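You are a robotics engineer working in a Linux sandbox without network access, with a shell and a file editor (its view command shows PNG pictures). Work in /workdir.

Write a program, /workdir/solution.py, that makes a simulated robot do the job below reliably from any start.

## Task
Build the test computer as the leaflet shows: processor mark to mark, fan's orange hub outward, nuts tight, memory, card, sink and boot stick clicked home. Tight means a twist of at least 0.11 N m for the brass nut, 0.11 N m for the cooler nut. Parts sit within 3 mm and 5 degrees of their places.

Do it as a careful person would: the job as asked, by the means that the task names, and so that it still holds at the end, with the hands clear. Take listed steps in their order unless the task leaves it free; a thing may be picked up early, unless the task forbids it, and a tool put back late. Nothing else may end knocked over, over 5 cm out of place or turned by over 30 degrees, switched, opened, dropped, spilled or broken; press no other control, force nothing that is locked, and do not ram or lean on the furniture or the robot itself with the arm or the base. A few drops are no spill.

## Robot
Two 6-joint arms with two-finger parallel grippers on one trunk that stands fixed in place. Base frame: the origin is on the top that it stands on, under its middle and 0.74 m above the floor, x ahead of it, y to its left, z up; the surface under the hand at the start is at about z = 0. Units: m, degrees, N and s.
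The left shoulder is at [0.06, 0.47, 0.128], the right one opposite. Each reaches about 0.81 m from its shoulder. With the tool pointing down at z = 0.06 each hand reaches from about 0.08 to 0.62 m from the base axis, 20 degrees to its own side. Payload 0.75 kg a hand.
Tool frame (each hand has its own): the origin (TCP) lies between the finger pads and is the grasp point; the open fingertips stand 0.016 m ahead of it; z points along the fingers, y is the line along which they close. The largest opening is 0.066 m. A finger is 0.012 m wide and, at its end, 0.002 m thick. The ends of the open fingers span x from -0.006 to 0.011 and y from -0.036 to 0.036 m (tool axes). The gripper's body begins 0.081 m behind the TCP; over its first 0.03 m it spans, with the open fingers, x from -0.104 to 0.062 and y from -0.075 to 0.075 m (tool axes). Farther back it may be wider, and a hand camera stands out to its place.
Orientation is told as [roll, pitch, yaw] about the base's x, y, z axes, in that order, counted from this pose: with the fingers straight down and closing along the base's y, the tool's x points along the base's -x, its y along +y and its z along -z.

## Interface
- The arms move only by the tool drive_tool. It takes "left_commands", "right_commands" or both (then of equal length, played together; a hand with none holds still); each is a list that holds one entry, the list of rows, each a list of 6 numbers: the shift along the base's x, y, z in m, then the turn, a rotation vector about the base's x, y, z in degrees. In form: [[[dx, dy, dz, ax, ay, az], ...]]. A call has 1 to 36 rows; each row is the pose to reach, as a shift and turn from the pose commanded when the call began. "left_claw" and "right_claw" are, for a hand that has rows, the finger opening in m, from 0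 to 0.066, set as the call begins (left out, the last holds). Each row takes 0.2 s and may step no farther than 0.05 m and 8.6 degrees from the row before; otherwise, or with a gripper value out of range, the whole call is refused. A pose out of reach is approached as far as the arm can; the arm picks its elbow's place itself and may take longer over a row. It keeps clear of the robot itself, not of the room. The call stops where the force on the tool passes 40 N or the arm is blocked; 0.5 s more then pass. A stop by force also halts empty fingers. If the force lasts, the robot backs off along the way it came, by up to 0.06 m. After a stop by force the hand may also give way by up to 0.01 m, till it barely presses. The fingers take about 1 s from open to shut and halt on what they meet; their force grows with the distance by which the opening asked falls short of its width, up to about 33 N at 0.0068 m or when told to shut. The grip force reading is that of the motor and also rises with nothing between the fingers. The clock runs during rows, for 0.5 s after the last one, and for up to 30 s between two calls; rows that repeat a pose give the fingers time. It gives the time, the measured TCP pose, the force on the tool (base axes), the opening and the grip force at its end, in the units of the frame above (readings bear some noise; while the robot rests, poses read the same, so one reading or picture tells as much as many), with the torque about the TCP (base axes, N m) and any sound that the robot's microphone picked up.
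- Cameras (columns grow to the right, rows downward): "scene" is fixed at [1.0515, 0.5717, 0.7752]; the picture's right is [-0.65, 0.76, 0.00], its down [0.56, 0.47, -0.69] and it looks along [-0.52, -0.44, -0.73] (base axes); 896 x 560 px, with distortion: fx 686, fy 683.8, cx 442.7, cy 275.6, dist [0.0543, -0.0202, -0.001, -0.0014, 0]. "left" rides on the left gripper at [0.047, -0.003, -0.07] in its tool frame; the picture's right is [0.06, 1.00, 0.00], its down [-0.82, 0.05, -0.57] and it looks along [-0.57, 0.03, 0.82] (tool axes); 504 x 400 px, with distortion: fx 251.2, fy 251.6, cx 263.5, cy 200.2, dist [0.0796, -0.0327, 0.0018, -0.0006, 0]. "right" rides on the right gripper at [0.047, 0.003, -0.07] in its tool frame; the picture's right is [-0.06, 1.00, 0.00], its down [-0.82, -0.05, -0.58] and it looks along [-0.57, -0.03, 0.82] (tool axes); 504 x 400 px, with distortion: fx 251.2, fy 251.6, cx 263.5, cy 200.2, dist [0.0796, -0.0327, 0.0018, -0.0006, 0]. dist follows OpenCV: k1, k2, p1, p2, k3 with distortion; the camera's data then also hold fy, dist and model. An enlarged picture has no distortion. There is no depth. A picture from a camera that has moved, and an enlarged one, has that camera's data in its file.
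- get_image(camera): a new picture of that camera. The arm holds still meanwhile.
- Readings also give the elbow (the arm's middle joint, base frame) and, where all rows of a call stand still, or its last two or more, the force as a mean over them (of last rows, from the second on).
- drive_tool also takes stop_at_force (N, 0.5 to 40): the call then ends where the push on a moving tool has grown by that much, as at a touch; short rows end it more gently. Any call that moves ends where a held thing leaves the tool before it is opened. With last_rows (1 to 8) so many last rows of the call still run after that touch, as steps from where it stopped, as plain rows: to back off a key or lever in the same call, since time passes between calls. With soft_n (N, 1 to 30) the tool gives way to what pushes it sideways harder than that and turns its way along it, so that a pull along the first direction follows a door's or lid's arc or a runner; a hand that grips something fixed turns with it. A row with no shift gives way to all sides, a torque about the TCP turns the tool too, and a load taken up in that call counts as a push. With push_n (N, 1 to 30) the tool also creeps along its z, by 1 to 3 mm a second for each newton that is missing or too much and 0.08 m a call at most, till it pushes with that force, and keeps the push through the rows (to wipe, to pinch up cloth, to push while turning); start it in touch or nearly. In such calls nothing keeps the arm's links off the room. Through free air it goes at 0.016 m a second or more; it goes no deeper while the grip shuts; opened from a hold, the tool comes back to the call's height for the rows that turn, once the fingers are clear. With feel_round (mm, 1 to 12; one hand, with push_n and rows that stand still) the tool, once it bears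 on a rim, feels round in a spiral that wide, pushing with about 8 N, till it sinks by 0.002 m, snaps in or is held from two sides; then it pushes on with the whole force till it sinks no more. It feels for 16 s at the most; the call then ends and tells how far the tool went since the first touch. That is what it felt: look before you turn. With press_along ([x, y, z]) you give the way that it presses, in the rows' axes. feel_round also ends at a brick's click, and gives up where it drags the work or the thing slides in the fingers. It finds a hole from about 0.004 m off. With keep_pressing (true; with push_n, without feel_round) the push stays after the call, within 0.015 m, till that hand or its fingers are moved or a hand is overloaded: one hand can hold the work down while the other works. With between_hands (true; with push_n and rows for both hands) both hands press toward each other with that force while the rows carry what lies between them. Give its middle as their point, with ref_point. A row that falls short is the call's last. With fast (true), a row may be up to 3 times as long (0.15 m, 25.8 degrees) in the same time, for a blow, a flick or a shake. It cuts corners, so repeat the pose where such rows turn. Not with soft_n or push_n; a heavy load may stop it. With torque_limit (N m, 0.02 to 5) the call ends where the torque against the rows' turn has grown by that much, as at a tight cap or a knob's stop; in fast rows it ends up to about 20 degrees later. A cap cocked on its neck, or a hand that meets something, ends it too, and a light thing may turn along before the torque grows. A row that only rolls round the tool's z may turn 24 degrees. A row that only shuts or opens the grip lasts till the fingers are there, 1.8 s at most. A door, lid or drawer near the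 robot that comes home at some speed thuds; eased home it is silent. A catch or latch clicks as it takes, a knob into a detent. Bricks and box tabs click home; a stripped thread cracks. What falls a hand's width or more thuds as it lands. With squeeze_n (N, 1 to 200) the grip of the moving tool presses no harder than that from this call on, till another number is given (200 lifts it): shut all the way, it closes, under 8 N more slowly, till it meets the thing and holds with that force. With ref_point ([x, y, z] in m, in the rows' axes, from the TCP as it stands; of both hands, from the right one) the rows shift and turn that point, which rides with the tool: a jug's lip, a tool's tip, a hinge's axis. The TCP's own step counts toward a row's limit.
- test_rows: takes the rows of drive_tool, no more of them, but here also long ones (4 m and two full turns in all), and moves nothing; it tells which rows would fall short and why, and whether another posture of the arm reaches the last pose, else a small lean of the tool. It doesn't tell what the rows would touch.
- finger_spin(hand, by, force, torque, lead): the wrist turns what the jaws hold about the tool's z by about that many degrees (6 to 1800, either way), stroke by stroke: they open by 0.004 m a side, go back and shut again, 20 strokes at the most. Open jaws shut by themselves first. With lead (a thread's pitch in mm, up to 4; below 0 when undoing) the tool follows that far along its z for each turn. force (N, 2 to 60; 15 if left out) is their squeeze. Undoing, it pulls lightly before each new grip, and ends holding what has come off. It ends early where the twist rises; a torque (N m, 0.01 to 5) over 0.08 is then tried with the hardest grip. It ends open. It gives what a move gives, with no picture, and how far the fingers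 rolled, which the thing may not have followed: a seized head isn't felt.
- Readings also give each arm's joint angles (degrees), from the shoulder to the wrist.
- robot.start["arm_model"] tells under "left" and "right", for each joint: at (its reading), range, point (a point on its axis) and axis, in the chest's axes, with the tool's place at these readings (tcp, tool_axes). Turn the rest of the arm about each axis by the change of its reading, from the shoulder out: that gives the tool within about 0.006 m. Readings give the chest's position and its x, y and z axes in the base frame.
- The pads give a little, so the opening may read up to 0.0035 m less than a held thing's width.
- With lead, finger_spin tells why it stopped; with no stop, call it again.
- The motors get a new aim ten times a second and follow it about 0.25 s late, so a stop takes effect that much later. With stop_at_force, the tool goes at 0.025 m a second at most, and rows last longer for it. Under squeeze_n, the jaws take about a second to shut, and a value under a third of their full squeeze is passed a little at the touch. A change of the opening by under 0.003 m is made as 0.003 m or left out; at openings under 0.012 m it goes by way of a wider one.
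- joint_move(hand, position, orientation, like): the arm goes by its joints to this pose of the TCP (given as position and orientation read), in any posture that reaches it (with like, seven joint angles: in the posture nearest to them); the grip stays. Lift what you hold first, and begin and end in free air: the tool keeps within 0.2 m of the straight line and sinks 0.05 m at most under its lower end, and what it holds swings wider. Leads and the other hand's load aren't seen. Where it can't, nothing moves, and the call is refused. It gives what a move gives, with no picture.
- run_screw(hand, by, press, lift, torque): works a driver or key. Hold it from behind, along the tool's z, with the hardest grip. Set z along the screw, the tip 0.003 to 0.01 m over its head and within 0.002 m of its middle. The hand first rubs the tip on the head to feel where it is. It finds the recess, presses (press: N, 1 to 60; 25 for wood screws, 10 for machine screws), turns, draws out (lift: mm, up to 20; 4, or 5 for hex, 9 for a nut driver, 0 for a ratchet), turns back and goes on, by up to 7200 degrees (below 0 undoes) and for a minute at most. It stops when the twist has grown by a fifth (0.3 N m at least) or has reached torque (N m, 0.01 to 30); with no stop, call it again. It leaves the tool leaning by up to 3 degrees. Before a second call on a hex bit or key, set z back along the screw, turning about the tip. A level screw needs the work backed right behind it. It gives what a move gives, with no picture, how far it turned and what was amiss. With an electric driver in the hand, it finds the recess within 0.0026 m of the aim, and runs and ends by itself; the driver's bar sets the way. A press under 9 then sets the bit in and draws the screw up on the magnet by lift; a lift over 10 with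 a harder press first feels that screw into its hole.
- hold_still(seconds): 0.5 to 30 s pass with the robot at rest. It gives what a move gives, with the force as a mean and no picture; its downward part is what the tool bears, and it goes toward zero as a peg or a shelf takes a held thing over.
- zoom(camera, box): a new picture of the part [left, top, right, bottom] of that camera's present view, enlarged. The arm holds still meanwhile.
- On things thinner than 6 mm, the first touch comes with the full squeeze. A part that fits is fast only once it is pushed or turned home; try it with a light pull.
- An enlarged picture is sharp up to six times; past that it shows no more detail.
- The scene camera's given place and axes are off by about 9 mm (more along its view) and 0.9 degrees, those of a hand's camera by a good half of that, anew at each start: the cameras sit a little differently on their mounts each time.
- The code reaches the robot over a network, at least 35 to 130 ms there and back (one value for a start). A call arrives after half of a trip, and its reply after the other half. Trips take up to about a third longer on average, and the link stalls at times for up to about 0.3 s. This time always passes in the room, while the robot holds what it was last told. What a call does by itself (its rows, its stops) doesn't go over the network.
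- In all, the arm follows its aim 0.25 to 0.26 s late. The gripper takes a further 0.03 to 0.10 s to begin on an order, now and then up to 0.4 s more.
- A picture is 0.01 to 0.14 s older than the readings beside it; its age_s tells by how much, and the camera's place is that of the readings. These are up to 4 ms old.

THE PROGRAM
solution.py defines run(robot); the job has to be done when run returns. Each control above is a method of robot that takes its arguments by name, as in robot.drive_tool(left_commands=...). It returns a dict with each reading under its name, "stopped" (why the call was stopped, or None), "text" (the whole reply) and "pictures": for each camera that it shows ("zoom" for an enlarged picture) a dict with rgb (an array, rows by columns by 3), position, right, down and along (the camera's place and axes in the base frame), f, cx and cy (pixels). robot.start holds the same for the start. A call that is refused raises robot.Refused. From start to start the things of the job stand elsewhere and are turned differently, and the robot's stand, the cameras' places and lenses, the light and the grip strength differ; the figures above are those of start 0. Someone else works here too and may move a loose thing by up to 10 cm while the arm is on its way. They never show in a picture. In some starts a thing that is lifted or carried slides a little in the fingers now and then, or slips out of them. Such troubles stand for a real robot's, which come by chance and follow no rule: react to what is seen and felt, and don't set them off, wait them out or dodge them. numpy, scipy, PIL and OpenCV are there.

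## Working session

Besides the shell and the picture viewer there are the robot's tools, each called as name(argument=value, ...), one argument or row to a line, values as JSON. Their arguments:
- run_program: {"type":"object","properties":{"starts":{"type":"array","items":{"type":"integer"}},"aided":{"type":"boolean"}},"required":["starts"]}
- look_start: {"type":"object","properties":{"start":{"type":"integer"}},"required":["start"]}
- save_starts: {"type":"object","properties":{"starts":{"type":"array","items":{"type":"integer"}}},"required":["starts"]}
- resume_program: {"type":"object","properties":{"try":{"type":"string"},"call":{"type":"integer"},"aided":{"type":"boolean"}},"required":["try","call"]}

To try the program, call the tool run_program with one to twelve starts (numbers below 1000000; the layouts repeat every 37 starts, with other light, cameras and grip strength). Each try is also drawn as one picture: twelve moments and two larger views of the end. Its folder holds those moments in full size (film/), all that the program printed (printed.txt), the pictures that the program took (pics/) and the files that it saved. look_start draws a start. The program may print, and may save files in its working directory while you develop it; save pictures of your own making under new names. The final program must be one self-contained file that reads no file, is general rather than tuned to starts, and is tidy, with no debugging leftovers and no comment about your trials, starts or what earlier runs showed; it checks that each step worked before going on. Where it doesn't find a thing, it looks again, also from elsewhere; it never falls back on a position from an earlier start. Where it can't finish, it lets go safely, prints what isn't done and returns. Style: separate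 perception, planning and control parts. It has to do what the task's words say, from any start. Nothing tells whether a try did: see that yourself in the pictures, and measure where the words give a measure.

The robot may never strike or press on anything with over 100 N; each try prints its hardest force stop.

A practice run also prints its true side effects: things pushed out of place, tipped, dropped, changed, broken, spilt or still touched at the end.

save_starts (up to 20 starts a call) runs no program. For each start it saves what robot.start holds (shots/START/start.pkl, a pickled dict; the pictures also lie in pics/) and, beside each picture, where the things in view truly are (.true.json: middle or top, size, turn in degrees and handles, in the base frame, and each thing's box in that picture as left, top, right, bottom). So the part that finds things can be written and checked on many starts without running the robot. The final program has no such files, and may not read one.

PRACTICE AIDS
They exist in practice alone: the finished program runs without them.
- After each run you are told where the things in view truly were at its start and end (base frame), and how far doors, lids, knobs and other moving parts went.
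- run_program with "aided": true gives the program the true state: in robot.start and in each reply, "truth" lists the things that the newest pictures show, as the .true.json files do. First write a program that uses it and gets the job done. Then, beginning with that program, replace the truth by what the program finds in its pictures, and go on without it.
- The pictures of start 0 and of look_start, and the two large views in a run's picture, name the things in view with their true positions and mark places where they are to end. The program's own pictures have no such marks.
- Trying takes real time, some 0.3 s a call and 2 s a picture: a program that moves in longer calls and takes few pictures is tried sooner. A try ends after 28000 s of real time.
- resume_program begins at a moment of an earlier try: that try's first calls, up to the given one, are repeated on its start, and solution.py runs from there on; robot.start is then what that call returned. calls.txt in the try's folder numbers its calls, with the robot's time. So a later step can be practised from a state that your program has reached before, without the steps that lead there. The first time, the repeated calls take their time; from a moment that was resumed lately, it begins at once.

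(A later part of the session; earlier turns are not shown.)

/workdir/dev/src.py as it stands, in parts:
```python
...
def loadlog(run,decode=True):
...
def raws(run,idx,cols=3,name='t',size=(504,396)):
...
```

```bash
cd /workdir; sed -n 330,548p src/i_skills.py; cat src/h_control.py
```

```text
    def park(self, part, stance):
        world = self.world
        base = world.board if world.board.parent is world.frame else world.frame
        self.set_down(part, stance, world.table if abs(stance.place[1, 3]) > TRAY_Y[0] * MM else base)

    def put_aside(self, part):
        """Put a held part back into its holder, or lay it on the bare table."""
        self.set_down(part, plan_aside(self.world, part), self.world.table, 0.035)

    def rub(self, hand, part, seat, reach, slack):
        """Press a part lightly on its seat and push it this way and that. Tells whether it gets into the seat's mouth:
        if it sinks, rests low, or is held from all sides."""
        mouth, snug = part.kind.mouth * MM, part.kind.snug * MM
        offset, spots = self.offset(part, seat), []
        first = offset[2]
        for turn in (0, 180, 90, 270, 45, 225, 135, 315):
            way = rot(Z * turn * DEG) @ seat.pose[:3, 0]
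            for sideways in (1.0, 2.5):
                offset = self.lower(hand, part, seat, offset[2] - 1.5 * MM, 3, reach * way, sideways)
                depth = (mouth - offset[2] + slack) / (mouth - snug)
                if np.linalg.norm(offset[:2]) > 4 * MM:
                    return False
                if offset[2] < mouth - 3.5 * MM or depth > 0.3 and first - offset[2] > 0.6 * (mouth - snug):
                    return np.linalg.norm(offset[:2]) < 2.8 * MM
                if depth > 0.58 or offset @ way > 0.7 * reach:
                    break
            spots.append(offset[:2])
            if len(spots) >= 4 and depth > (0.35 if np.ptp(spots[-4:], axis=0).max() < 0.9 * reach else 0.58):
                return True
        return False

    def enter(self, hand, part, seat):
        """Feel a held part into the mouth of its seat, with a fresh look before each new try."""
        mouth = part.kind.mouth * MM
        for attempt in range(5):
            if attempt:
                hand.nudge(self.tool_for(part, raised(mouth + 4 * MM)(seat.pose)))
                self.estimate.loosen(self.world.frame, 16 * JOSTLED)
                self.sight(hand, part, seat, slack=SLID if attempt % 2 == 0 else 4 * SLIPPED)
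            left = self.hover(hand, part, seat, mouth + 2 * MM)
            note("enter", attempt, left / MM)
            offset = self.lower(hand, part, seat, max(mouth - 5 * MM, -MM), 2)
            if offset[2] < mouth - 3.5 * MM and np.linalg.norm(offset[:2]) < 2.5 * MM:
                return
            if self.rub(hand, part, seat, (1.3 + 0.35 * attempt) * MM, 0.2 * attempt * MM):
                return
        raise Trouble(f"the {part.name} doesn't go into its place")

    def lay_in(self, hand, part, seat):
        """Draw a stick whose heel is in its slot against the slot's end, line it up and lower its other end.
        Tells whether it lies in the slot."""
        back = 1.2 * MM * seat.heelward
        self.lower(hand, part, seat.slanted(SLANT), 0.5 * MM, 1, back, 2)
        self.sight(hand, part, seat, slack=4 * SLIPPED)
        for _ in range(3):
            offset = self.lower(hand, part, seat.slanted(0.7 * SLANT), 0.5 * MM, 1, back, 1.5)
            if offset @ seat.heelward > -0.3 * MM and abs(difference(seat.pose, part.pose)[1][2]) < 0.2 * DEG:
                break
        for share in (0.2, -0.2):
            self.lower(hand, part, seat.slanted(share * SLANT), 0, 2, back, 1.5)
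        self.sight(hand, part, seat, slack=4 * SLIPPED)
        return np.linalg.norm(self.offset(part, seat) * [0.7, 1, 1]) < 2.8 * MM

    def push_in(self, hand, part, seat, slack):
        """Take a part from the mouth of its seat on down, and home if it is one that clicks. Tells whether it got down."""
        kind = part.kind
        bottom = max(kind.let_go, kind.snug) * MM
        for force in (2, 3, 5):
            if self.offset(part, seat)[2] > bottom + 4 * MM:
                self.lower(hand, part, seat, bottom + 2 * MM, force)
        for force in (0,) if kind.let_go else (4, 6):
            if self.lower(hand, part, seat, bottom - 0.5 * MM, force)[2] < bottom + MM:
                break
        height = self.offset(part, seat)[2]
        if kind.clicks:
            if self.push_home(hand, part.pose[:3, 3]):
                return True
            hand.ease()
            self.sight(hand, part, seat, slack=SLID)
            height = clearance(part, seat) + max(np.linalg.norm(self.offset(part, seat)[:2]) - 2 * MM, 0)
        return height < bottom + slack + 0.5 * kind.let_go * MM

    def approach(self, hand, part, seat):
        """Bring a held part close over its seat, and see how the two stand to each other."""
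        mouth, aside = part.kind.mouth * MM, seat.pose[:3, :3] @ part.kind.aside * MM
        for _ in range(3):
            hand.travel(self.tool_for(part, shift(aside + Z * (mouth + 14 * MM)) @ seat.pose))
            if self.sight(hand, part, seat):
                self.hover(hand, part, seat, mouth + 4 * MM, aside / 3, MM)
                self.sight(hand, part, seat)
                return
            self.eyes.find_frame()
        raise Trouble(f"the place for the {part.name} isn't seen")

    def set_in(self, part, seat, stance):
        """Put a held part into its seat and let go of it. Tells whether it clicked."""
        hand, kind = self.use(stance.arm), part.kind
        stance.arm.tried.append(stance.tool)
        self.approach(hand, part, seat)
        part.haunts.append(raised(kind.snug * MM)(seat.pose))
        hand.heard, seat = "", replace(seat, heel=heel_of(part))
        for slack in (1.2 * MM, 1.9 * MM, 2.6 * MM):
            self.enter(hand, part, seat.slanted(SLANT, MM))
            if self.lay_in(hand, part, seat) if seat.heel.any() else self.push_in(hand, part, seat, slack):
                clicked = kind.clicks and hand.heard_click
                self.let_go(hand, part, seat.base, stance.width)
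                return clicked
            note("STUCK", dd(seat.pose, part.pose))
            hand.nudge(self.tool_for(part, raised((kind.mouth + 4) * MM)(seat.pose)))
            self.sight(hand, part, seat, slack=SLID)
        raise Trouble(f"the {part.name} sticks in its place")

    def review(self, camera, part, seat, height):
        """Look how a part sits that has been let go, and tell whether it is in its seat, at a height above it."""
        expected = raised(height)(seat.local)
        self.estimate.attach(part, seat.base, expected, restated(spread(1.2, 1.8), np.eye(3), part.kind.middle))
        self.estimate.loosen(self.world.frame, JOSTLED)
        seen = [self.eyes.inspect(name, part, seat.base, effort=2)[1] for name in (camera, "scene")]
        if not any(seen) and not self.eyes.confirm(camera, part, ASTRAY):
            raise Missing(f"the {part.name} isn't seen in its place")
        most = min(0.65 * (part.kind.mouth * MM - height) + 0.3 * MM, 3.5 * MM)
        most += MM * (not part.kind.clicks and np.abs(foot_offsets(part, seat)[:, :2]).max() < 0.8 * MM)
        sits = np.linalg.norm(self.offset(part, seat)[:2]) < 2.8 * MM and clearance(part, seat) - height < most
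        note("REVIEW", part.name, seen, sits, height / MM, clearance(part, seat) / MM, dd(seat.pose, part.pose))
        return sits

    def note_seated(self, part, seat, height=0.0):
        """From now on take a part to sit squarely in its seat, within the seat's play."""
        play = np.clip(part.local[:3, 3] - seat.local[:3, 3], -0.5 * MM, 0.5 * MM) * [1, 1, 0]
        self.estimate.attach(part, seat.base, shift(play + Z * height) @ seat.local, SEATED)

    def push_home(self, hand, point, most=48):
        """Push straight down ever harder until a click is heard, or the hand sinks because something slides."""
        start = hand.tool
        for force in range(8, most + 1, 4):
            if hand.heard_click or start[2, 3] - hand.tool[2, 3] > 7 * MM:
                break
            hand.nudge(raised(hand.tool[2, 3] - start[2, 3] - MM)(start), point, push=-Z * force)
            note("push", force, dd(start, hand.tool), hand.force)
        return hand.heard_click

    def press(self, part, stance, most=48):
        """Press on a part with the tips of the shut fingers. Tells whether it clicked."""
        hand = self.use(stance.arm)
        hand.travel(raised(14 * MM)(stance.tool), 0)
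        self.eyes.confirm(hand.name, part)
        target = part.pose @ stance.grasp
        hand.settle(raised(2.5 * MM)(target), 0.6 * MM)
        hand.heard = ""
        hand.nudge(raised(-MM)(target), push=-3 * Z)
        clicked = self.push_home(hand, carry(hand.tool, PAD), most)
        hand.ease()
        hand.slide(raised(0.025)(hand.tool))
        return clicked

    def screw(self, nut, seat, stance, angle):
        """Run a nut down its stud stroke by stroke, and go on until the hardest grip slips on it.
        Tells by how much the twist has grown in the end."""
        hand, turned = self.use(stance.arm), inverse(seat.pose) @ stance.place
        first, feed = self.offset(nut, seat)[2], THREAD_PITCH * angle / (360 * DEG)
        last = max(3, int(np.ceil(200 * DEG / angle)))

        def place(height):
            self.estimate.attach(nut, seat.base, raised(max(height, 0))(seat.local @ turned), SEATED)

        place(0)
        opening = roomy_opening(self.world, nut, replace(stance, place=nut.pose), self.arc(nut, stance, angle))
        opening = min(opening, opened(stance.width, 4 * MM))
        place(first)
        stance.arm.tried.append(stance.tool)
        self.straddle(hand, nut, replace(stance, place=nut.pose), opening)
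        twists, grown, free = [], 0.0, hand.free_twist
        for height in np.arange(first - feed, -3.5 * THREAD_PITCH, -feed):
            place(height + feed)
            self.swivel(hand, raised(-0.7 * MM)(self.arc(nut, stance, angle)), 0, 1, 2 * (height < THREAD_PITCH))
            twists.append(hand.twist)
            if hand.arm.opening < stance.width - 4 * MM:
                break
            if first > 2 * THREAD_PITCH:
                free = np.median(twists[:max(int(0.7 * first / feed), 2)])
            note("stroke", height / MM, twists[-1], hand.force, hand.arm.opening / MM)
            grown = np.median(twists[-last:]) - free if height < -0.4 * THREAD_PITCH else 0.0
            place(height)
            if grown > TIGHT_TWIST:
                break
            self.swivel(hand, self.arc(nut, stance, angle)[::-1], opening, 2)
            if len(twists) % (2 * last) == 0 and self.eyes.confirm(hand.name, nut, SEATED):
                note("NUT", height / MM, dd(seat.pose, nut.pose))
        hand.free_twist = free
        self.part_with(hand, nut, opening)
        note("TWIST", grown, free, opening / MM, np.array(twists[-2 * last:]) - free)
        return grown

    def arc(self, nut, stance, angle):
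        tools = [nut.pose @ pose(rot(-Z * turn)) @ stance.grasp for turn in np.linspace(0, angle, int(angle / (7 * DEG)) + 2)]
        return np.array(tools)

    def swivel(self, hand, tools, claw, before, after=0):
        """Set the fingers and go along an arc round a nut, the faster the less the hand leans."""
        stride = STRIDE * np.clip(2.6 - np.arccos(-tools[0, 2, 2]) / (22 * DEG), 1.25, 2.6)
        hand.follow(hand.arm.joints_for(tools)[0], claw, stride, stride, False, before, after)

    def drag_frame(self, stance, move):
        """Pull the frame over the table by one of its standoffs."""
        hand, frame = self.use(stance.arm), self.world.frame
        hand.travel(raised(0.025)(stance.tool), opened(stance.width, 2 * TAKING))
        self.eyes.measure(self.eyes.view(hand.name), frame, slack=JOSTLED)
        target = frame.pose @ stance.grasp
        hand.settle(target, MM)
        hand.shut()
        start = hand.tool[:3, 3]
        hand.haul(shift(move) @ hand.tool)
        frame.local, frame.moved = shift((hand.tool[:3, 3] - start) * [1, 1, 0]) @ frame.local, True
        hand.open(opened(stance.width, 2 * TAKING))
        hand.slide(raised(0.04)(hand.tool))
        self.estimate.loosen(frame, restated(spread((2, 2, 0.05), (0.02, 0.02, 2)), np.eye(3), carry(stance.grasp, PAD)))
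        for camera in ("scene", hand.name):
            self.eyes.measure(self.eyes.view(camera, carry(frame.pose, frame.shape.corners)), frame, effort=3)
        note("frame", dd(at(), frame.local))
# ======================================================================================
# Control: moving the soft, sticky joints to where they are wanted
# ======================================================================================

SAG = np.radians([0, -0.115, -0.115, -0.8, -0.7, 0])
DEAD_BAND = np.radians([0.28, 0.33, 0.52, 0.15, 0.13, 0.3])
DEAD_BAND_PER_LOAD = np.radians([0, 0.035, 0, 0, 0, 0])
STIFFNESS = np.array([100, 310, 350, 70, 80, 14])
ROW_SCATTER = spread(1.0, 0.12)
JOINT_SCATTER = np.radians([0.04, 0.04, 0.06, 0.1, 0.1, 0.1])
JOINT_SETS = np.array(list(product((False, True), repeat=6)))[1:]
MOST_ROWS, LONGEST_ROW, WIDEST_TURN, STRIDE = 36, 0.049, 8.4 * DEG, 0.044
EVEN = np.array([1, 1, 1, 0.03, 0.03, 0.03])


class Dropped(Trouble):
    """The fingers have lost what they held."""


class Refusal(Trouble):
    """The robot hasn't taken an order."""


class Hand:
    """Drives one arm. It aims each joint past its goal by the joint's sag and friction, which it learns as it goes."""

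    def __init__(self, robot, world, arm):
        self.robot, self.world, self.arm, self.name = robot, world, arm, arm.name
        self.learnt = np.zeros((6, 2))
        self.unsure = np.tile(np.diag(np.radians([0.15, 0.1]) ** 2), (6, 1, 1))
        self.reply, self.heard, self.free_twist = robot.start, "", 0.08
        self.load, self.held_width, self.pushing = 0.0, None, False
        self._lose_track()

    @property
    def tool(self):
        return self.arm.tool.pose

    @property
    def force(self):
        return self.world.stand.pose[:3, :3] @ self.reply[self.name + "_force"]

    @property
    def twist(self):
        """The torque on the tool about the vertical."""
        return self.reply[self.name + "_torque"][2]

    @property
    def heard_click(self):
        return "snap" in self.heard or "click" in self.heard

    def lead(self, joints, heading):
        """How far the motors must aim past the joints to keep them there, or to move them on in the heading."""
        now = posture(joints)
        weight = now.gravity()
        band = DEAD_BAND + DEAD_BAND_PER_LOAD * np.abs(weight) + self.learnt[:, 1]
        return SAG * weight + self.load * now.jacobian(now.tool[:3, 3])[2] / STIFFNESS + self.learnt[:, 0] + heading * band

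    def _learn(self, aim, heading, drift, scatter):
        self.unsure += np.diag([drift, 0.015 * DEG]) ** 2
        miss = aim - self.arm.joints - self.lead(self.arm.joints, heading)
        for joint in np.flatnonzero((heading != 0) & (np.abs(miss) < 0.9 * DEG)):
            row = np.array([1, heading[joint]])
            cross = self.unsure[joint] @ row
            gain = cross / (row @ cross + scatter[joint] ** 2)
            self.learnt[joint] += gain * miss[joint]
            self.unsure[joint] -= np.outer(gain, cross)

    def _row_scatter(self):
        now = posture(self.arm.joints)
        back = np.linalg.pinv(now.jacobian(now.tool[:3, 3]))
        return np.sqrt(np.diag(back @ ROW_SCATTER @ back.T))

    def _pose_for(self, aim):
        return self.arm.nominal @ posture(aim).tool

    def _at_ease(self):
        """The commanded pose under which the arm stays where it is and presses on nothing."""
        return self._pose_for(self.arm.joints + self.lead(self.arm.joints, 0))

    def _lose_track(self):
        """After a call that moved the commanded pose by itself, guess it from the readings."""
        self.command, self.exact = self._at_ease(), False

    def _call(self, name, **arguments):
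        try:
            self.reply = getattr(self.robot, name)(**arguments)
        except self.robot.Refused as refusal:
            raise Refusal(str(refusal)) from refusal
        self.heard += "".join(text for text in self.reply["text"].splitlines() if text.startswith("heard"))
        for arm in self.world.arms.values():
            arm.read(self.reply)
        done = not self.reply["stopped"] and "out of reach" not in self.reply["text"]
        if not done:
            self._lose_track()
        if self.held_width is not None:
            if self.arm.opening < self.held_width - max(1.2 * MM, 0.3 * self.held_width):
                self.load, self.held_width = 0.0, None
                raise Dropped(f"it slipped out of the {self.name} hand")
            if "left the tool" in self.reply["text"]:
                self.shut()
                raise Trouble(f"it came loose in the {self.name} hand")
        return done

    def _jump(self, command):
        """Set the commanded pose outright, which is more exact than rows. Tells whether the robot took the order."""
        angles = Rotation.from_matrix(command[:3, :3] @ DOWN).as_euler("xyz", degrees=True)
        before = self.command, self.exact
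        self.command, self.exact = command, True
        try:
            self._call("joint_move", hand=self.name, position=command[:3, 3].tolist(), orientation=angles.tolist(),
                       like=list(self.reply[self.name + "_joint angles"]))
        except Refusal as refusal:
            note("REFUSED", str(refusal))
            self.command, self.exact = before
            return False
        return True

    def play(self, commands, claw=None, **options):
        """Run through commanded poses, a row for each. Tells whether all of them were run."""
        rows, scale = [self.command], 3 if options.get("fast") else 1
        for command in commands:
            start = rows[-1]
            move, turn = difference(start, command)
            count = int(max(np.linalg.norm(move) / LONGEST_ROW, np.linalg.norm(turn) / WIDEST_TURN) / scale) + 1
            rows += [between(start, command, (index + 1) / count) for index in range(count)]
        if claw is not None:
            overrun = MM if 0 < claw < self.arm.opening - 3 * MM else 0
            options[self.name + "_claw"] = float(np.clip(claw + overrun, 0, WIDEST))
        for first in range(1, len(rows), MOST_ROWS):
            batch = rows[first:first + MOST_ROWS]
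            steps = [np.r_[move, turn / DEG].tolist() for move, turn in (difference(self.command, row) for row in batch)]
            before, self.command = self.command, batch[-1]
            try:
                if not self._call("drive_tool", **{self.name + "_commands": [steps]}, **options):
                    return False
            except Refusal:
                self.command = before
                raise
        return True

    def follow(self, waypoints, claw=None, longest=STRIDE, shortest=8 * MM, free=True, before=0, after=0):
        """Go along a path in joint space that begins where the arm is, with some still rows before and after."""
        expected, commands, self.pushing = self.arm.joints, [self._at_ease()] * before, False
        for joints in paced([self.arm.joints] + list(waypoints), longest, shortest)[0]:
            heading = np.sign(joints - expected) * (np.abs(joints - expected) > 0.06 * DEG)
            expected = np.where(heading != 0, joints, expected)
            aim = expected + self.lead(expected, heading)
            commands.append(self._pose_for(aim))
        done = self.play(commands + commands[-1:] * after, claw, fast=bool(longest > LONGEST_ROW))
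        if done and free and self.exact:
            self._learn(aim, heading, 0.1 * DEG, self._row_scatter())
        return done

    def slide(self, target, claw=None, **options):
        """Move the tool along a straight line."""
        return self.follow(line(self.arm, self.tool, target), claw, **options)

    def get_clear(self, opening, room=8 * MM):
        """Draw back until the hand has some room round it, also with its fingers at another opening."""
        waypoints = way_out(self.world, self.arm, max(opening, self.arm.opening), room)
        if waypoints:
            self.follow(waypoints)

    def travel(self, target, claw=None):
        """Bring the tool to a pose by a free way. The fingers move only where they have room for it."""
        if claw is not None and abs(claw - self.arm.opening) < 1.5 * MM:
            claw = None
        if claw is not None:
            router = Router(self.world, self.arm, max(self.arm.opening, claw))
            if min(router.room(self.arm.joints), router.room(self.arm.joints_for(target)[0])) < 8 * MM:
                self.get_clear(claw)
                self.play([self.command], claw)
                claw = None
        for lowest in (0, 0.25, 0.39):
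            router = Router(self.world, self.arm, max(self.arm.opening, claw or 0))
            done = self.follow(router.way(self.arm.joints, self.arm.joints_for(target)[0], lowest), claw)
            if not self.exact:
                self._jump(self._at_ease())
            if done or np.linalg.norm(self.miss(target) * EVEN) < 8 * MM:
                return
        raise Trouble(f"the {self.name} arm is blocked")

    def miss(self, target, focus=None):
        """The shift at focus and the turn that are left to the target."""
        focus = self.tool[:3, 3] if focus is None else focus
        change = target @ inverse(self.tool)
        return np.r_[carry(change, focus) - focus, rotvec(change)]

    def nudge(self, target, focus=None, weights=EVEN, push=None, wary=False):
        """A short step toward the target with as few joints as will do, since each joint that moves adds scatter.
        With push, a force at focus, the motors lean on as far as it takes to exert it there.
        A wary step may land on something, so nothing is learnt from it if it ends short."""
        focus = self.tool[:3, 3] if focus is None else focus
        effect, way = self.arm.linkage.effect(focus), unit(self.miss(target, focus)[:3])
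        weighted, wanted = effect * weights[:, None], self.miss(target, focus) * weights
        whole = self.arm.joints_for(target)[0] - self.arm.joints
        if 0.5 * DEG < np.abs(whole).max() < 25 * DEG and np.linalg.norm(wanted) > 4 * MM:
            wanted = weighted @ whole
        columns = weighted[None] * JOINT_SETS[:, None]
        steps = np.linalg.solve(columns.transpose(0, 2, 1) @ columns + 0.004 ** 2 * np.eye(6),
                                (wanted @ columns)[..., None])[..., 0]
        costs = ((steps @ weighted.T - wanted) ** 2).sum(axis=1) + JOINT_SETS @ ((weighted * JOINT_SCATTER) ** 2).sum(axis=0)
        step = steps[(costs + 0.01 ** 2 * (steps ** 2).sum(axis=1)).argmin()]
        strain = np.zeros(6) if push is None else effect[:3].T @ push / STIFFNESS
        aim = self.arm.joints + step + strain + self.lead(self.arm.joints + step, np.sign(step))
        self.pushing = push is not None
        exact = self._jump(self._pose_for(aim))
        if not exact:
            self.play([self._pose_for(aim)])
        if self.exact and push is None and not (wary and self.miss(target, focus)[:3] @ way > 2 * MM):
            self._learn(aim, np.sign(step), 0.02 * DEG, JOINT_SCATTER if exact else self._row_scatter())

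    def settle(self, target, tolerance, focus=None, weights=EVEN, tries=5, wary=False):
        """Nudge until the readings show the tool near enough to the target; tells the miss that is left."""
        for attempt in range(tries + 1):
            left = np.linalg.norm(self.miss(target, focus) * weights)
            if left < tolerance * (1 + 0.15 * attempt) or attempt == tries:
                return left
            self.nudge(target, focus, weights, wary=wary)

    def haul(self, target, tries=24):
        """Drag what the fingers hold over the table in short steps, pulling harder whenever it sticks."""
        pull = 6.0
        for _ in range(tries):
            miss, before = self.miss(target)[:3] * [1, 1, 0], self.tool[:3, 3]
            if np.linalg.norm(miss) < 4 * MM or pull > 30:
                return
            step = unit(miss) * min(np.linalg.norm(miss), 8 * MM)
            self.nudge(shift(step - miss) @ target, push=unit(miss) * pull)
            share = (self.tool[:3, 3] - before) @ step / (step @ step)
            pull += 2 * (share < 0.3) - 1.5 * (share > 1.2)
            note("haul", pull, self.miss(target)[:3] / MM, self.force)

    def ease(self):
        """Stop pushing, so that the hand doesn't lunge once it is free."""
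        if self.pushing and not self._jump(self._at_ease()):
            self.play([self._at_ease()])
        self.pushing = False

    def shut(self):
        """Close the fingers and tell how far apart they stay."""
        self.ease()
        self.play([self._at_ease()], 0)
        return self.arm.opening

    def open(self, opening):
        self.pushing |= self.load > 0.5
        self.load, self.held_width = 0.0, None
        self.ease()
        self.play([self._at_ease()], opening)
```

```bash
cd /workdir; cat dev/src.py; ls runs/023_start75/pics | wc -l; ls runs/023_start75 | head -20; grep -n "===== 13" -A22 runs/023_start75/log.txt | cut -c1-190 | sed 's/  */ /g'
```

```text
import glob,os,sys,time,pickle,json
for f in sorted(glob.glob('/workdir/src/*.py')): exec(compile(open(f).read(),f,'exec'))
from lib import load_pic, save
np.set_printoptions(precision=2,suppress=True,linewidth=190)
def start(n): return pickle.load(open(f'/workdir/shots/{n}/start.pkl','rb'))
def tile(ims,cols):
    h=max(i.shape[0] for i in ims); w=max(i.shape[1] for i in ims); rows=-(-len(ims)//cols)
    out=np.zeros((h*rows,w*cols,3),np.uint8)
    for k,i in enumerate(ims): out[k//cols*h:k//cols*h+i.shape[0],k%cols*w:k%cols*w+i.shape[1]]=i
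    return out
def draw(v,bodies,others=[],col=(255,0,255),im=None,spacing=5):
    im=v.rgb.copy() if im is None else im
    o=outline(v,bodies,others,spacing,limit=20000)
    for p in v.project(o.points)[0]: cv2.circle(im,(int(round(p[0]*16)),int(round(p[1]*16))),8,col,-1,cv2.LINE_AA,4)
    return im
def wire(v,bodies,col=(0,255,0),im=None):
    im=v.rgb.copy() if im is None else im
    for sh,T in bodies:
        for s in sh.solids:
            p,d=v.project(carry(T,s.corners*MM))
            if d.min()>.01: cv2.polylines(im,[cv2.convexHull((p*16).astype(np.int32))],True,col,1,cv2.LINE_AA,4)
    return im
DEBUG=False; NOTED=[]; EYES=[None]; OUT=[sys.stdout]; REC=[None]
def log(*a): print(*([f'[{REC[0].n} {REC[0].t:.0f}]'] if REC[0] else []),*[np.round(x,2) if isinstance(x,(float,np.floating)) else x for x in a],file=OUT[0],flush=True)
def note(kind,*a):
    """dev log: writes a line and, for fits, keeps an overlay"""
    if kind in('measure','fingers'):
        v,root,things,F,seen=a; cam=getattr(v.camera,'label','?'); k=len(NOTED); NOTED.append(1)
        log(f'   #{k} {cam} {getattr(root,"name","fingers")}: {"ok" if seen else "NO"} s={F.support:.2f} n={F.count} z={F.surprise:.1f}',np.round(F.step[:3]/MM,1),np.round(F.step[3:]/DEG,1))
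        if things and REC[0]:
            keep=v.pose; v.pose=inverse(F.change)@keep
            im=draw(v,[t.body for t in things],[(s,inverse(F.change)@T) for s,T in EYES[0].occluders(v,things)],spacing=6); v.pose=keep
            cv2.imwrite(f'ov/{k:03d}.jpg',im[...,::-1],[1,85])
    else: log(kind,*a)
class TimeUp(BaseException): pass
class Rec:
    cap=1e9
    def __init__(s,robot):
        s.r=robot; s.start=robot.start; s.Refused=robot.Refused; s.n=0; s.t=robot.start['t']; REC[0]=s; OUT[0]=open('log.txt','w'); os.makedirs('ov',exist_ok=True)
        s.f=open('log.pkl','wb'); pickle.dump(('start',{},robot.start),s.f); s.snap=None
    def __getattr__(s,n):
        def f(**k):
            if s.t>s.cap: raise TimeUp()
            S=s.snap() if s.snap and n=='zoom' else None
            r=getattr(s.r,n)(**k); s.n+=1; s.t=r.get('t',s.t); rr=dict(r); rr['pictures']={c:{**p,'rgb':cv2.imencode('.jpg',p['rgb'],[1,95])[1]} for c,p in (r.get('pictures') or {}).items()}; rr['snap']=S
            pickle.dump((n,k,rr),s.f); s.f.flush()
            if r.get('stopped'): log('   STOPPED',r['stopped'])
            extra=[l for l in r['text'].split('\n') if not l.startswith(('t:','left_','right_','chest','left joints','right joints'))]
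            if extra and n not in('zoom','get_image'): log('   TEXT',' | '.join(extra)[:300])
            return r
        return f
def loadlog(run,decode=True):
    L=[]
    with open(f'/workdir/runs/{run}/log.pkl','rb') as f:
        try:
            while 1: L.append(pickle.load(f))
        except EOFError: pass
    if len(L)==1: L=L[0]
    for n,k,r in L[1:]:
        for p in r['pictures'].values():
            if decode: p['rgb']=cv2.imdecode(p['rgb'],1)
    return L
def ovs(run,ks,cols=3,name='ov'):
    ims=[cv2.imread(f'/workdir/runs/{run}/ov/{k:03d}.jpg')[...,::-1] for k in ks]
    ims=[np.ascontiguousarray(i[:,130:-130] if i.shape[1]>600 else cv2.resize(i,(636,500),interpolation=cv2.INTER_CUBIC)) for i in ims]
    for i,k in zip(ims,ks): cv2.putText(i,str(k),(5,20),0,.7,(255,255,0),2)
    save(tile(ims,cols),name)
def label(w,eyes):
    w.scene.label='scene'; EYES[0]=eyes
    for h,a in w.arms.items(): a.camera.label=h
def dump(w,hands,name='state.pkl'):
    """picklable snapshot of the estimate"""
    idx={id(n):i for i,n in enumerate(w.estimate.nodes)}
    S=dict(cov=w.estimate.covariance.copy(),nodes=[{k:(idx.get(id(v)) if k=='parent' else v) for k,v in vars(n).items() if k in('parent','local','joints','offsets','known','moved','haunts')} for n in w.estimate.nodes],
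           hands={x.name:{k:v for k,v in vars(x).items() if k in('learnt','unsure','load','held_width','command','exact')} for x in hands.values()},open={h:a.opening for h,a in w.arms.items()},mount={h:a.mount for h,a in w.arms.items()})
    if name: pickle.dump(S,open(name,'wb'))
    return pickle.loads(pickle.dumps(S))
def restore(w,hands,S):
    w.estimate.covariance=S['cov'].copy()
    for n,d in zip(w.estimate.nodes,S['nodes']):
        for k,v in d.items(): setattr(n,k,(None if v is None else w.estimate.nodes[v]) if k=='parent' else v)
        if 'joints' in d: n.place(n.joints)
    for x in hands.values(): vars(x).update(S['hands'][x.name])
    for h,a in w.arms.items(): a.opening=S['open'][h]; a.mount=S.get('mount',{}).get(h,a.mount)

def from_truth(w,n):
    """dev only: put scattered parts where the saved truth has them"""
    T=json.load(open(f'/workdir/shots/{n%37}/pics/000_scene.true.json'))['things']; F=next(t for t in T if t['name']=='test frame')
    lay=inverse(at(F['centre'][0]*1e3,F['centre'][1]*1e3,0,F['yaw']-90))
    for nm,parts in(('cooler fan',[w.fan]),('tower cooler',[w.cooler]),('chipset sink',[w.sink]),('brass nut',w.brass_nuts),('cooler nut',w.cooler_nuts)):
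        for t,p in zip([t for t in T if t['name']==nm],parts):
            P=lay@at(t['centre'][0]*1e3,t['centre'][1]*1e3,t['foot_top_z'][0]*1e3,0 if 'nut' in nm else t['yaw']-90)
            if np.linalg.norm(P[:2,3]-p.local[:2,3])>.008 and nm!='tower cooler' or np.linalg.norm(P[:2,3]-p.local[:2,3])>.02: p.local=P; p.moved=True; w.estimate.loosen(p,spread((1.5,1.5,.3),(.3,.3,1)))
def begin(robot):
    """dev: wrap the robot"""
    robot=Rec(robot); n=int(os.getcwd().split('start')[-1])
    J=Job(robot,first_look(robot)); label(J.world,J.eyes); robot.snap=lambda:dump(J.world,J.skills.hands,None)
    return robot,n,J
def dd(a,b): return np.round(np.r_[difference(a,b)]/np.repeat([MM,DEG],3),1)

def sabotage(J,part,height,side=(0,0),tilt=(0,0)):
    """dev: let a part fall once, shortly after it is taken, to exercise the recovery"""
    S=J.skills; real=S.take; done=[]
    def take(p,stance):
        real(p,stance)
        if (p is part or p.name==part) and not done:
            done.append(1); hand=S.hands[stance.arm]
            T=shift(np.r_[side,height-30]*MM)@turn_about(np.r_[tilt,0]*DEG,p.middle)@hand.tool
            if height>30: hand.slide(raised((height-30)*MM)(hand.tool))
            hand.slide(T); log('DROP',p.name,dd(at(),p.pose))
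            hand.play([hand.command],hand.held_width+(0.012 if any(tilt) else 0.005)); hand.play([hand.command],0)
    S.take=take
def drive_steps(robot,n,J,steps,go_on=True):
    import traceback,resource
    try:
        try: J.survey()
        except Exception as e: log('FAILED survey',traceback.format_exc()[-900:]); print('survey',repr(e)); return
        for i in steps:
            log('=====',i,J.steps[i].title)
            try: J.carry_out(J.steps[i])
            except Exception as e:
                log('FAILED',traceback.format_exc()[-900:]); print(i,repr(e))
                try: J.finish()
                except Exception: log('FAILED finish',traceback.format_exc()[-700:]); return
                if i==0: return
        log('===== end'); J.finish()
    except TimeUp: log('TIME UP'); print('time up')
    finally: log('RSS',resource.getrusage(0).ru_maxrss//1024,'cpu',time.process_time())

def offline(run,i=None,decode=False):
    """dev: a Job in the state of a logged zoom call"""
    L=loadlog(run,decode) if isinstance(run,str) else run
    class R: start=L[0][2]
    J=Job(R,R.start); label(J.world,J.eyes)
    if i is not None:
        while L[i][2].get('snap') is None: i+=1
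        restore(J.world,J.skills.hands,L[i][2]['snap'])
    return L,J,J.world
def logged_view(L,w,i):
    n,k,r=L[i]; p=dict(r['pictures']['zoom'])
    if p['rgb'].ndim<3: p['rgb']=cv2.imdecode(p['rgb'],1)
    return View(p,w.scene if k['camera']=='scene' else w.arms[k['camera']].camera)
def raws(run,idx,cols=3,name='t',size=(504,396)):
    L=loadlog(run,False) if isinstance(run,str) else run; ims=[]
    for i in idx:
        p=L[i][2]['pictures'].get('zoom')
        if p is None: continue
        im=cv2.imdecode(p['rgb'],1)
        if im.shape[1]>600: im=im[:,90:-90]
        im=cv2.resize(im,size); cv2.putText(im,str(i),(5,20),0,.7,(255,255,0),2); ims.append(im)
    save(tile(ims,cols),name)
640
calls.txt
film
film.png
log.pkl
log.txt
ov
pics
printed.txt
solution.py
919:[1001 1687] ===== 13 video card
920-[1001 1687] SWING right 4.23 [-114.7 -331.6 47.1 136.6 1.2 -116.2] [-116.8 -212.7 88.1 73.8 -61.7 -61.7] [ 0.12 0.61 -0.78] [ 0.13 -0.03 -0.99]
921-[1003 1692] #395 right trays: ok s=0.46 n=53 z=2.9 [ 0.6 -3. 0.4] [-0.2 -0. -0.2]
922-[1003 1692] #396 right video card: ok s=0.59 n=364 z=2.0 [0.1 2.2 1.1] [-0.3 -0.1 0.2]
923-[1008 1697] at grasp 0.65 False [-0.1 -0.37 -0.34] [ 1.3 -0.1 -2.5]
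924-[1012 1710] swung [0.91 1.47 2.09] [-0.99 -4.9 -6.5 ] 2.0
925-[1016 1713] #397 scene trays: ok s=0.70 n=580 z=1.2 [-0. -0. 0.1] [ 0. 0. -0.]
926-[1016 1713] #398 scene frame: ok s=0.67 n=228 z=0.3 [-0.1 -0.2 0. ] [-0. 0. 0.]
927-[1018 1717] #399 right trays: ok s=0.60 n=361 z=0.8 [0.3 0.7 0.1] [ 0.1 -0. 0. ]
928-[1018 1717] #400 right frame: ok s=0.60 n=239 z=0.9 [-0.3 0.5 -0. ] [ 0. 0. -0.1]
929-[1020 1720] #401 right trays: ok s=0.66 n=411 z=1.0 [-0. 1.2 -0.2] [0.1 0. 0.1]
930-[1020 1720] #402 right frame: ok s=0.52 n=369 z=0.4 [-0. -0.2 0. ] [-0. 0. 0.]
931-[1020 1720] locate video card 12 0.48 0.3 1 [-132.1 -175.9 94.1 76.2 -65.8 -29.7]
932-video card: the video card doesn't stand
933-[1020 1720] TROUBLE Missing("the video card doesn't stand") 
934-[1021 1720] #403 scene frame: ok s=0.65 n=348 z=0.2 [ 0.2 -0.3 -0. ] [-0. 0. 0.]
935-[1023 1754] #404 scene trays: ok s=0.71 n=599 z=0.5 [ 0. -0. 0.] [0. 0. 0.]
936-[1023 1754] guess video card [ -9. -77. 126.] 0.63 303 -0.41 -0.41
937-[1023 1754] guess video card [-281. -290. 104.] 0.56 109 0.9 0.9
938-[1023 1754] guess video card [-274. -278. -1.] 0.52 157 0.68 0.68
939-[1023 1754] guess video card [-220. -274. 19.] 0.62 229 1.02 1.02
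940-[1023 1754] guess video card [-319. -266. 112.] 0.82 86 0.42 0.42
941-[1023 1754] guess video card [-259. -214. 121.] 0.71 212 -0.02 -0.02
```

```bash
cd /workdir; cat > dev/v1.py <<'E'
from src import *
L=loadlog('023_start75',False)
idx=[i for i in range(1000,1032) if L[i][0]=='zoom']
print(idx)
raws(L,idx[:9],3)
E
./py dev/v1.py; sed -n '/^def card/,/^def /p; /^def fan/,/^def /p; /^def drive/,/^def /p; /^def trays/,/^def /p' src/b_models.py; grep -n "^def \|^[A-Z_, ]* = " src/b_models.py
```

```text
[1003, 1016, 1018, 1020, 1021, 1023, 1024, 1025, 1027, 1029, 1031]
def trays():
    solids = [box((-420, 225), (-590, 590), (-20, 0), MAT, False)]
    for side in (1, -1):
        ys = sorted(side * np.array(TRAY_Y))
        solids += [box(TRAY_X, ys, (0, TRAY_FLOOR), GREY)] + walls(TRAY_X, ys, (TRAY_FLOOR, TRAY_RIM), 2.8, GREY)
    holders = [((-90, 235), (44, 16), 14, 3), ((-90, 375), (20.8, 20.8), 9.5, 2.5), ((90, 348), (4.6, 8.5), 14, 2),
               ((10, 300), (38.5, 8.3), 25, 2.8), ((10, 340), (38.5, 8.3), 25, 2.8), ((147, 412), (3.6, 12.1), 11.3, 1.8),
               ((45, 380), (70, 6.7), 18, 2.8), ((45, 418), (70, 6.7), 18, 2.8)]
    for centre, half, top, wall in holders:
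        solids += pocket(centre, half, (TRAY_FLOOR, top), wall, 0.9, SLATE, SLATE)
    solids += [box(about(7 + x, 2.2), about(240, 28.2), (TRAY_FLOOR, 12), SLATE) for x in (-11.3, 11.3)]
    solids += [box(about(83, 11), about(235, 11), (TRAY_FLOOR, 12), SLATE, False),
               box((-117, -109), about(-340, 48), (TRAY_FLOOR, 12), SLATE, False),
               box((-100, -84.5), about(-335, 75), (TRAY_FLOOR, 16), SLATE, False)]
    solids += [box((-8, 142), about(y, 6), (TRAY_FLOOR, 17.8), SLATE, False) for y in (-390, -235)]
    return Shape(solids)


def leaflet():
def fan():
    solids = [box((-40, 40), (8.4 * side, 12.5 * side), (0, 80), CREAM) for side in (1, -1)]
    return Shape(solids + [rod((40, 0), 40, (-8.4, 8.4), CREAM, 1, 24, False),
                           rod((40, 0), 37, (-12.53, 12.53), BROWN, 1, 32),
                           rod((40, 0), 10, (-12.56, 0), ORANGE, 1, 12, False),
                           rod((40, 0), 13, (0, 12.56), CREAM, 1, 12, False)])


def memory():
def card():
    solids = [box((0.9, 30), (-80, 90.2), (12.2, 105.1), WHITE), box((-0.8, 0.8), (-80.2, 91.5), (8, 105.3), BLACK),
              box((-0.8, 0.8), (-44.5, 44.5), (0, 8), BRASS, False), box((-2, 29), (96.2, 97.2), (4.9, 112), GREY),
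              box((3.1, 24.7), (97.2, 122), (110.4, 112), STEEL), spot(14, 111, 2.9, 112, SLATE)]
    for y in (-37.1, 46.9):
        solids += [rod((y, 58.9), 38.3, (29.9, 30.02), BLACK, 0, 32), rod((y, 58.9), 10, (29.9, 30.05), TEAL, 0, 12, False)]
    return Shape(solids)


def boot_stick():
def drive():
    labels = [box((-28, 28), about(4.85 * side, 0.03), (38.7, 89), PALE) for side in (1, -1)]
    return Shape([bevelled((-35.1, 35.1), (-4.85, 4.85), (0, 100), TEAL, 0.6)] + labels)


def blade(side):
5:BLUE, DARK_BLUE, TEAL, GREEN = (50, 125, 190), (65, 100, 160), (40, 150, 150), (60, 125, 85)
6:WHITE, PALE, STEEL, ALLOY = (225, 225, 225), (205, 205, 203), (185, 185, 185), (170, 172, 177)
7:GREY, SLATE, BLACK, HOLE = (150, 150, 152), (105, 105, 108), (50, 50, 52), (14, 14, 14)
8:RED, YELLOW, BRASS, COPPER = (190, 45, 55), (220, 200, 75), (190, 155, 65), (180, 110, 55)
9:CREAM, BROWN, ORANGE, MAT = (210, 203, 182), (80, 50, 42), (200, 108, 55), (145, 178, 158)
10:GUNMETAL = (85, 85, 88)
11:SHINY = (BRASS, COPPER, STEEL)
14:def patch(points, z, colour, exact=True):
19:def spot(x, y, radius, z, colour, stretch=1.0):
24:def stud(x, y, foot, top):
30:def pocket(centre, half, span, wall, chamfer, colour, floor=HOLE):
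42:def brackets(centre, half, legs, wall, top, colour):
50:TRAY_X, TRAY_Y, TRAY_FLOOR, TRAY_RIM = (-147.6, 175.3), (195.1, 445.1), 4.0, 11.0
51:BOARD_STUDS = ((-80, -142), (82, 58))
52:POST = (-66, 89)
53:STANDOFFS = ((-80, -22), (-80, 58), (20, -137), (20, -42), (82, -142))
54:BAYS = ((55, 115), (55, 145))
55:COOLER_STUDS = ((20, 52), (20, -52))
56:MEMORY_SLOTS = tuple((21, -104.2 + 9 * index) for index in range(4))
59:def trays():
77:def leaflet():
82:def frame():
92:def board():
115:def nut(colour):
120:def coin():
124:def sink():
129:def processor():
135:def contact_frame():
139:def cooler():
152:def fan():
160:def memory():
165:def card():
174:def boot_stick():
179:def drive():
184:def blade(side):
191:def knuckle(side):
198:FINGER_EDGES = np.array([[[8.44, 1.83, 15.2], [18.35, 24.06, -35]], [[-27.06, 7.03, -55], [-1.32, -0.11, 15.2]],
200:BLADES = {side: blade(side) for side in (1, -1)}
201:KNUCKLES = {side: knuckle(side) for side in (1, -1)}
202:PALM = Shape([box((-26, 26), (-75, 75), (-107, -76), BLACK, False), box((-30, 29), (-26, 26), (-205, -81), BLACK, False),
204:LENS = Shape([box((37, 62), (-13, 13), (-92, -68), BLACK, False)])
205:LINKS = (Shape([box((-25, 25), (-45, 45), (-30, 310), BLACK, False), box((-25, 85), (-45, 45), (270, 325), BLACK, False)]),
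207:PLINTH = Shape([rod((0, 0), 112, (-128, -108), BLACK, exact=False), rod((0, 0), 65, (-108, 20), BLACK, exact=False)])
208:BEHIND_LEAFLET = Shape([Solid(np.array([(x, y, z) for x, z in ((-151, 0), (-271, 285), (-420, 285), (-420, 0))
210:PAD = np.array([3.3, 0, 11.3]) * MM
211:TIP = np.array([[-1.3, 0, 15.3], [8.4, 0, 15.3]]) * MM
212:NARROWEST, WIDEST = 0.0122, 0.066
215:def opened(width, margin):
219:def hand_bodies(tool, opening):
```

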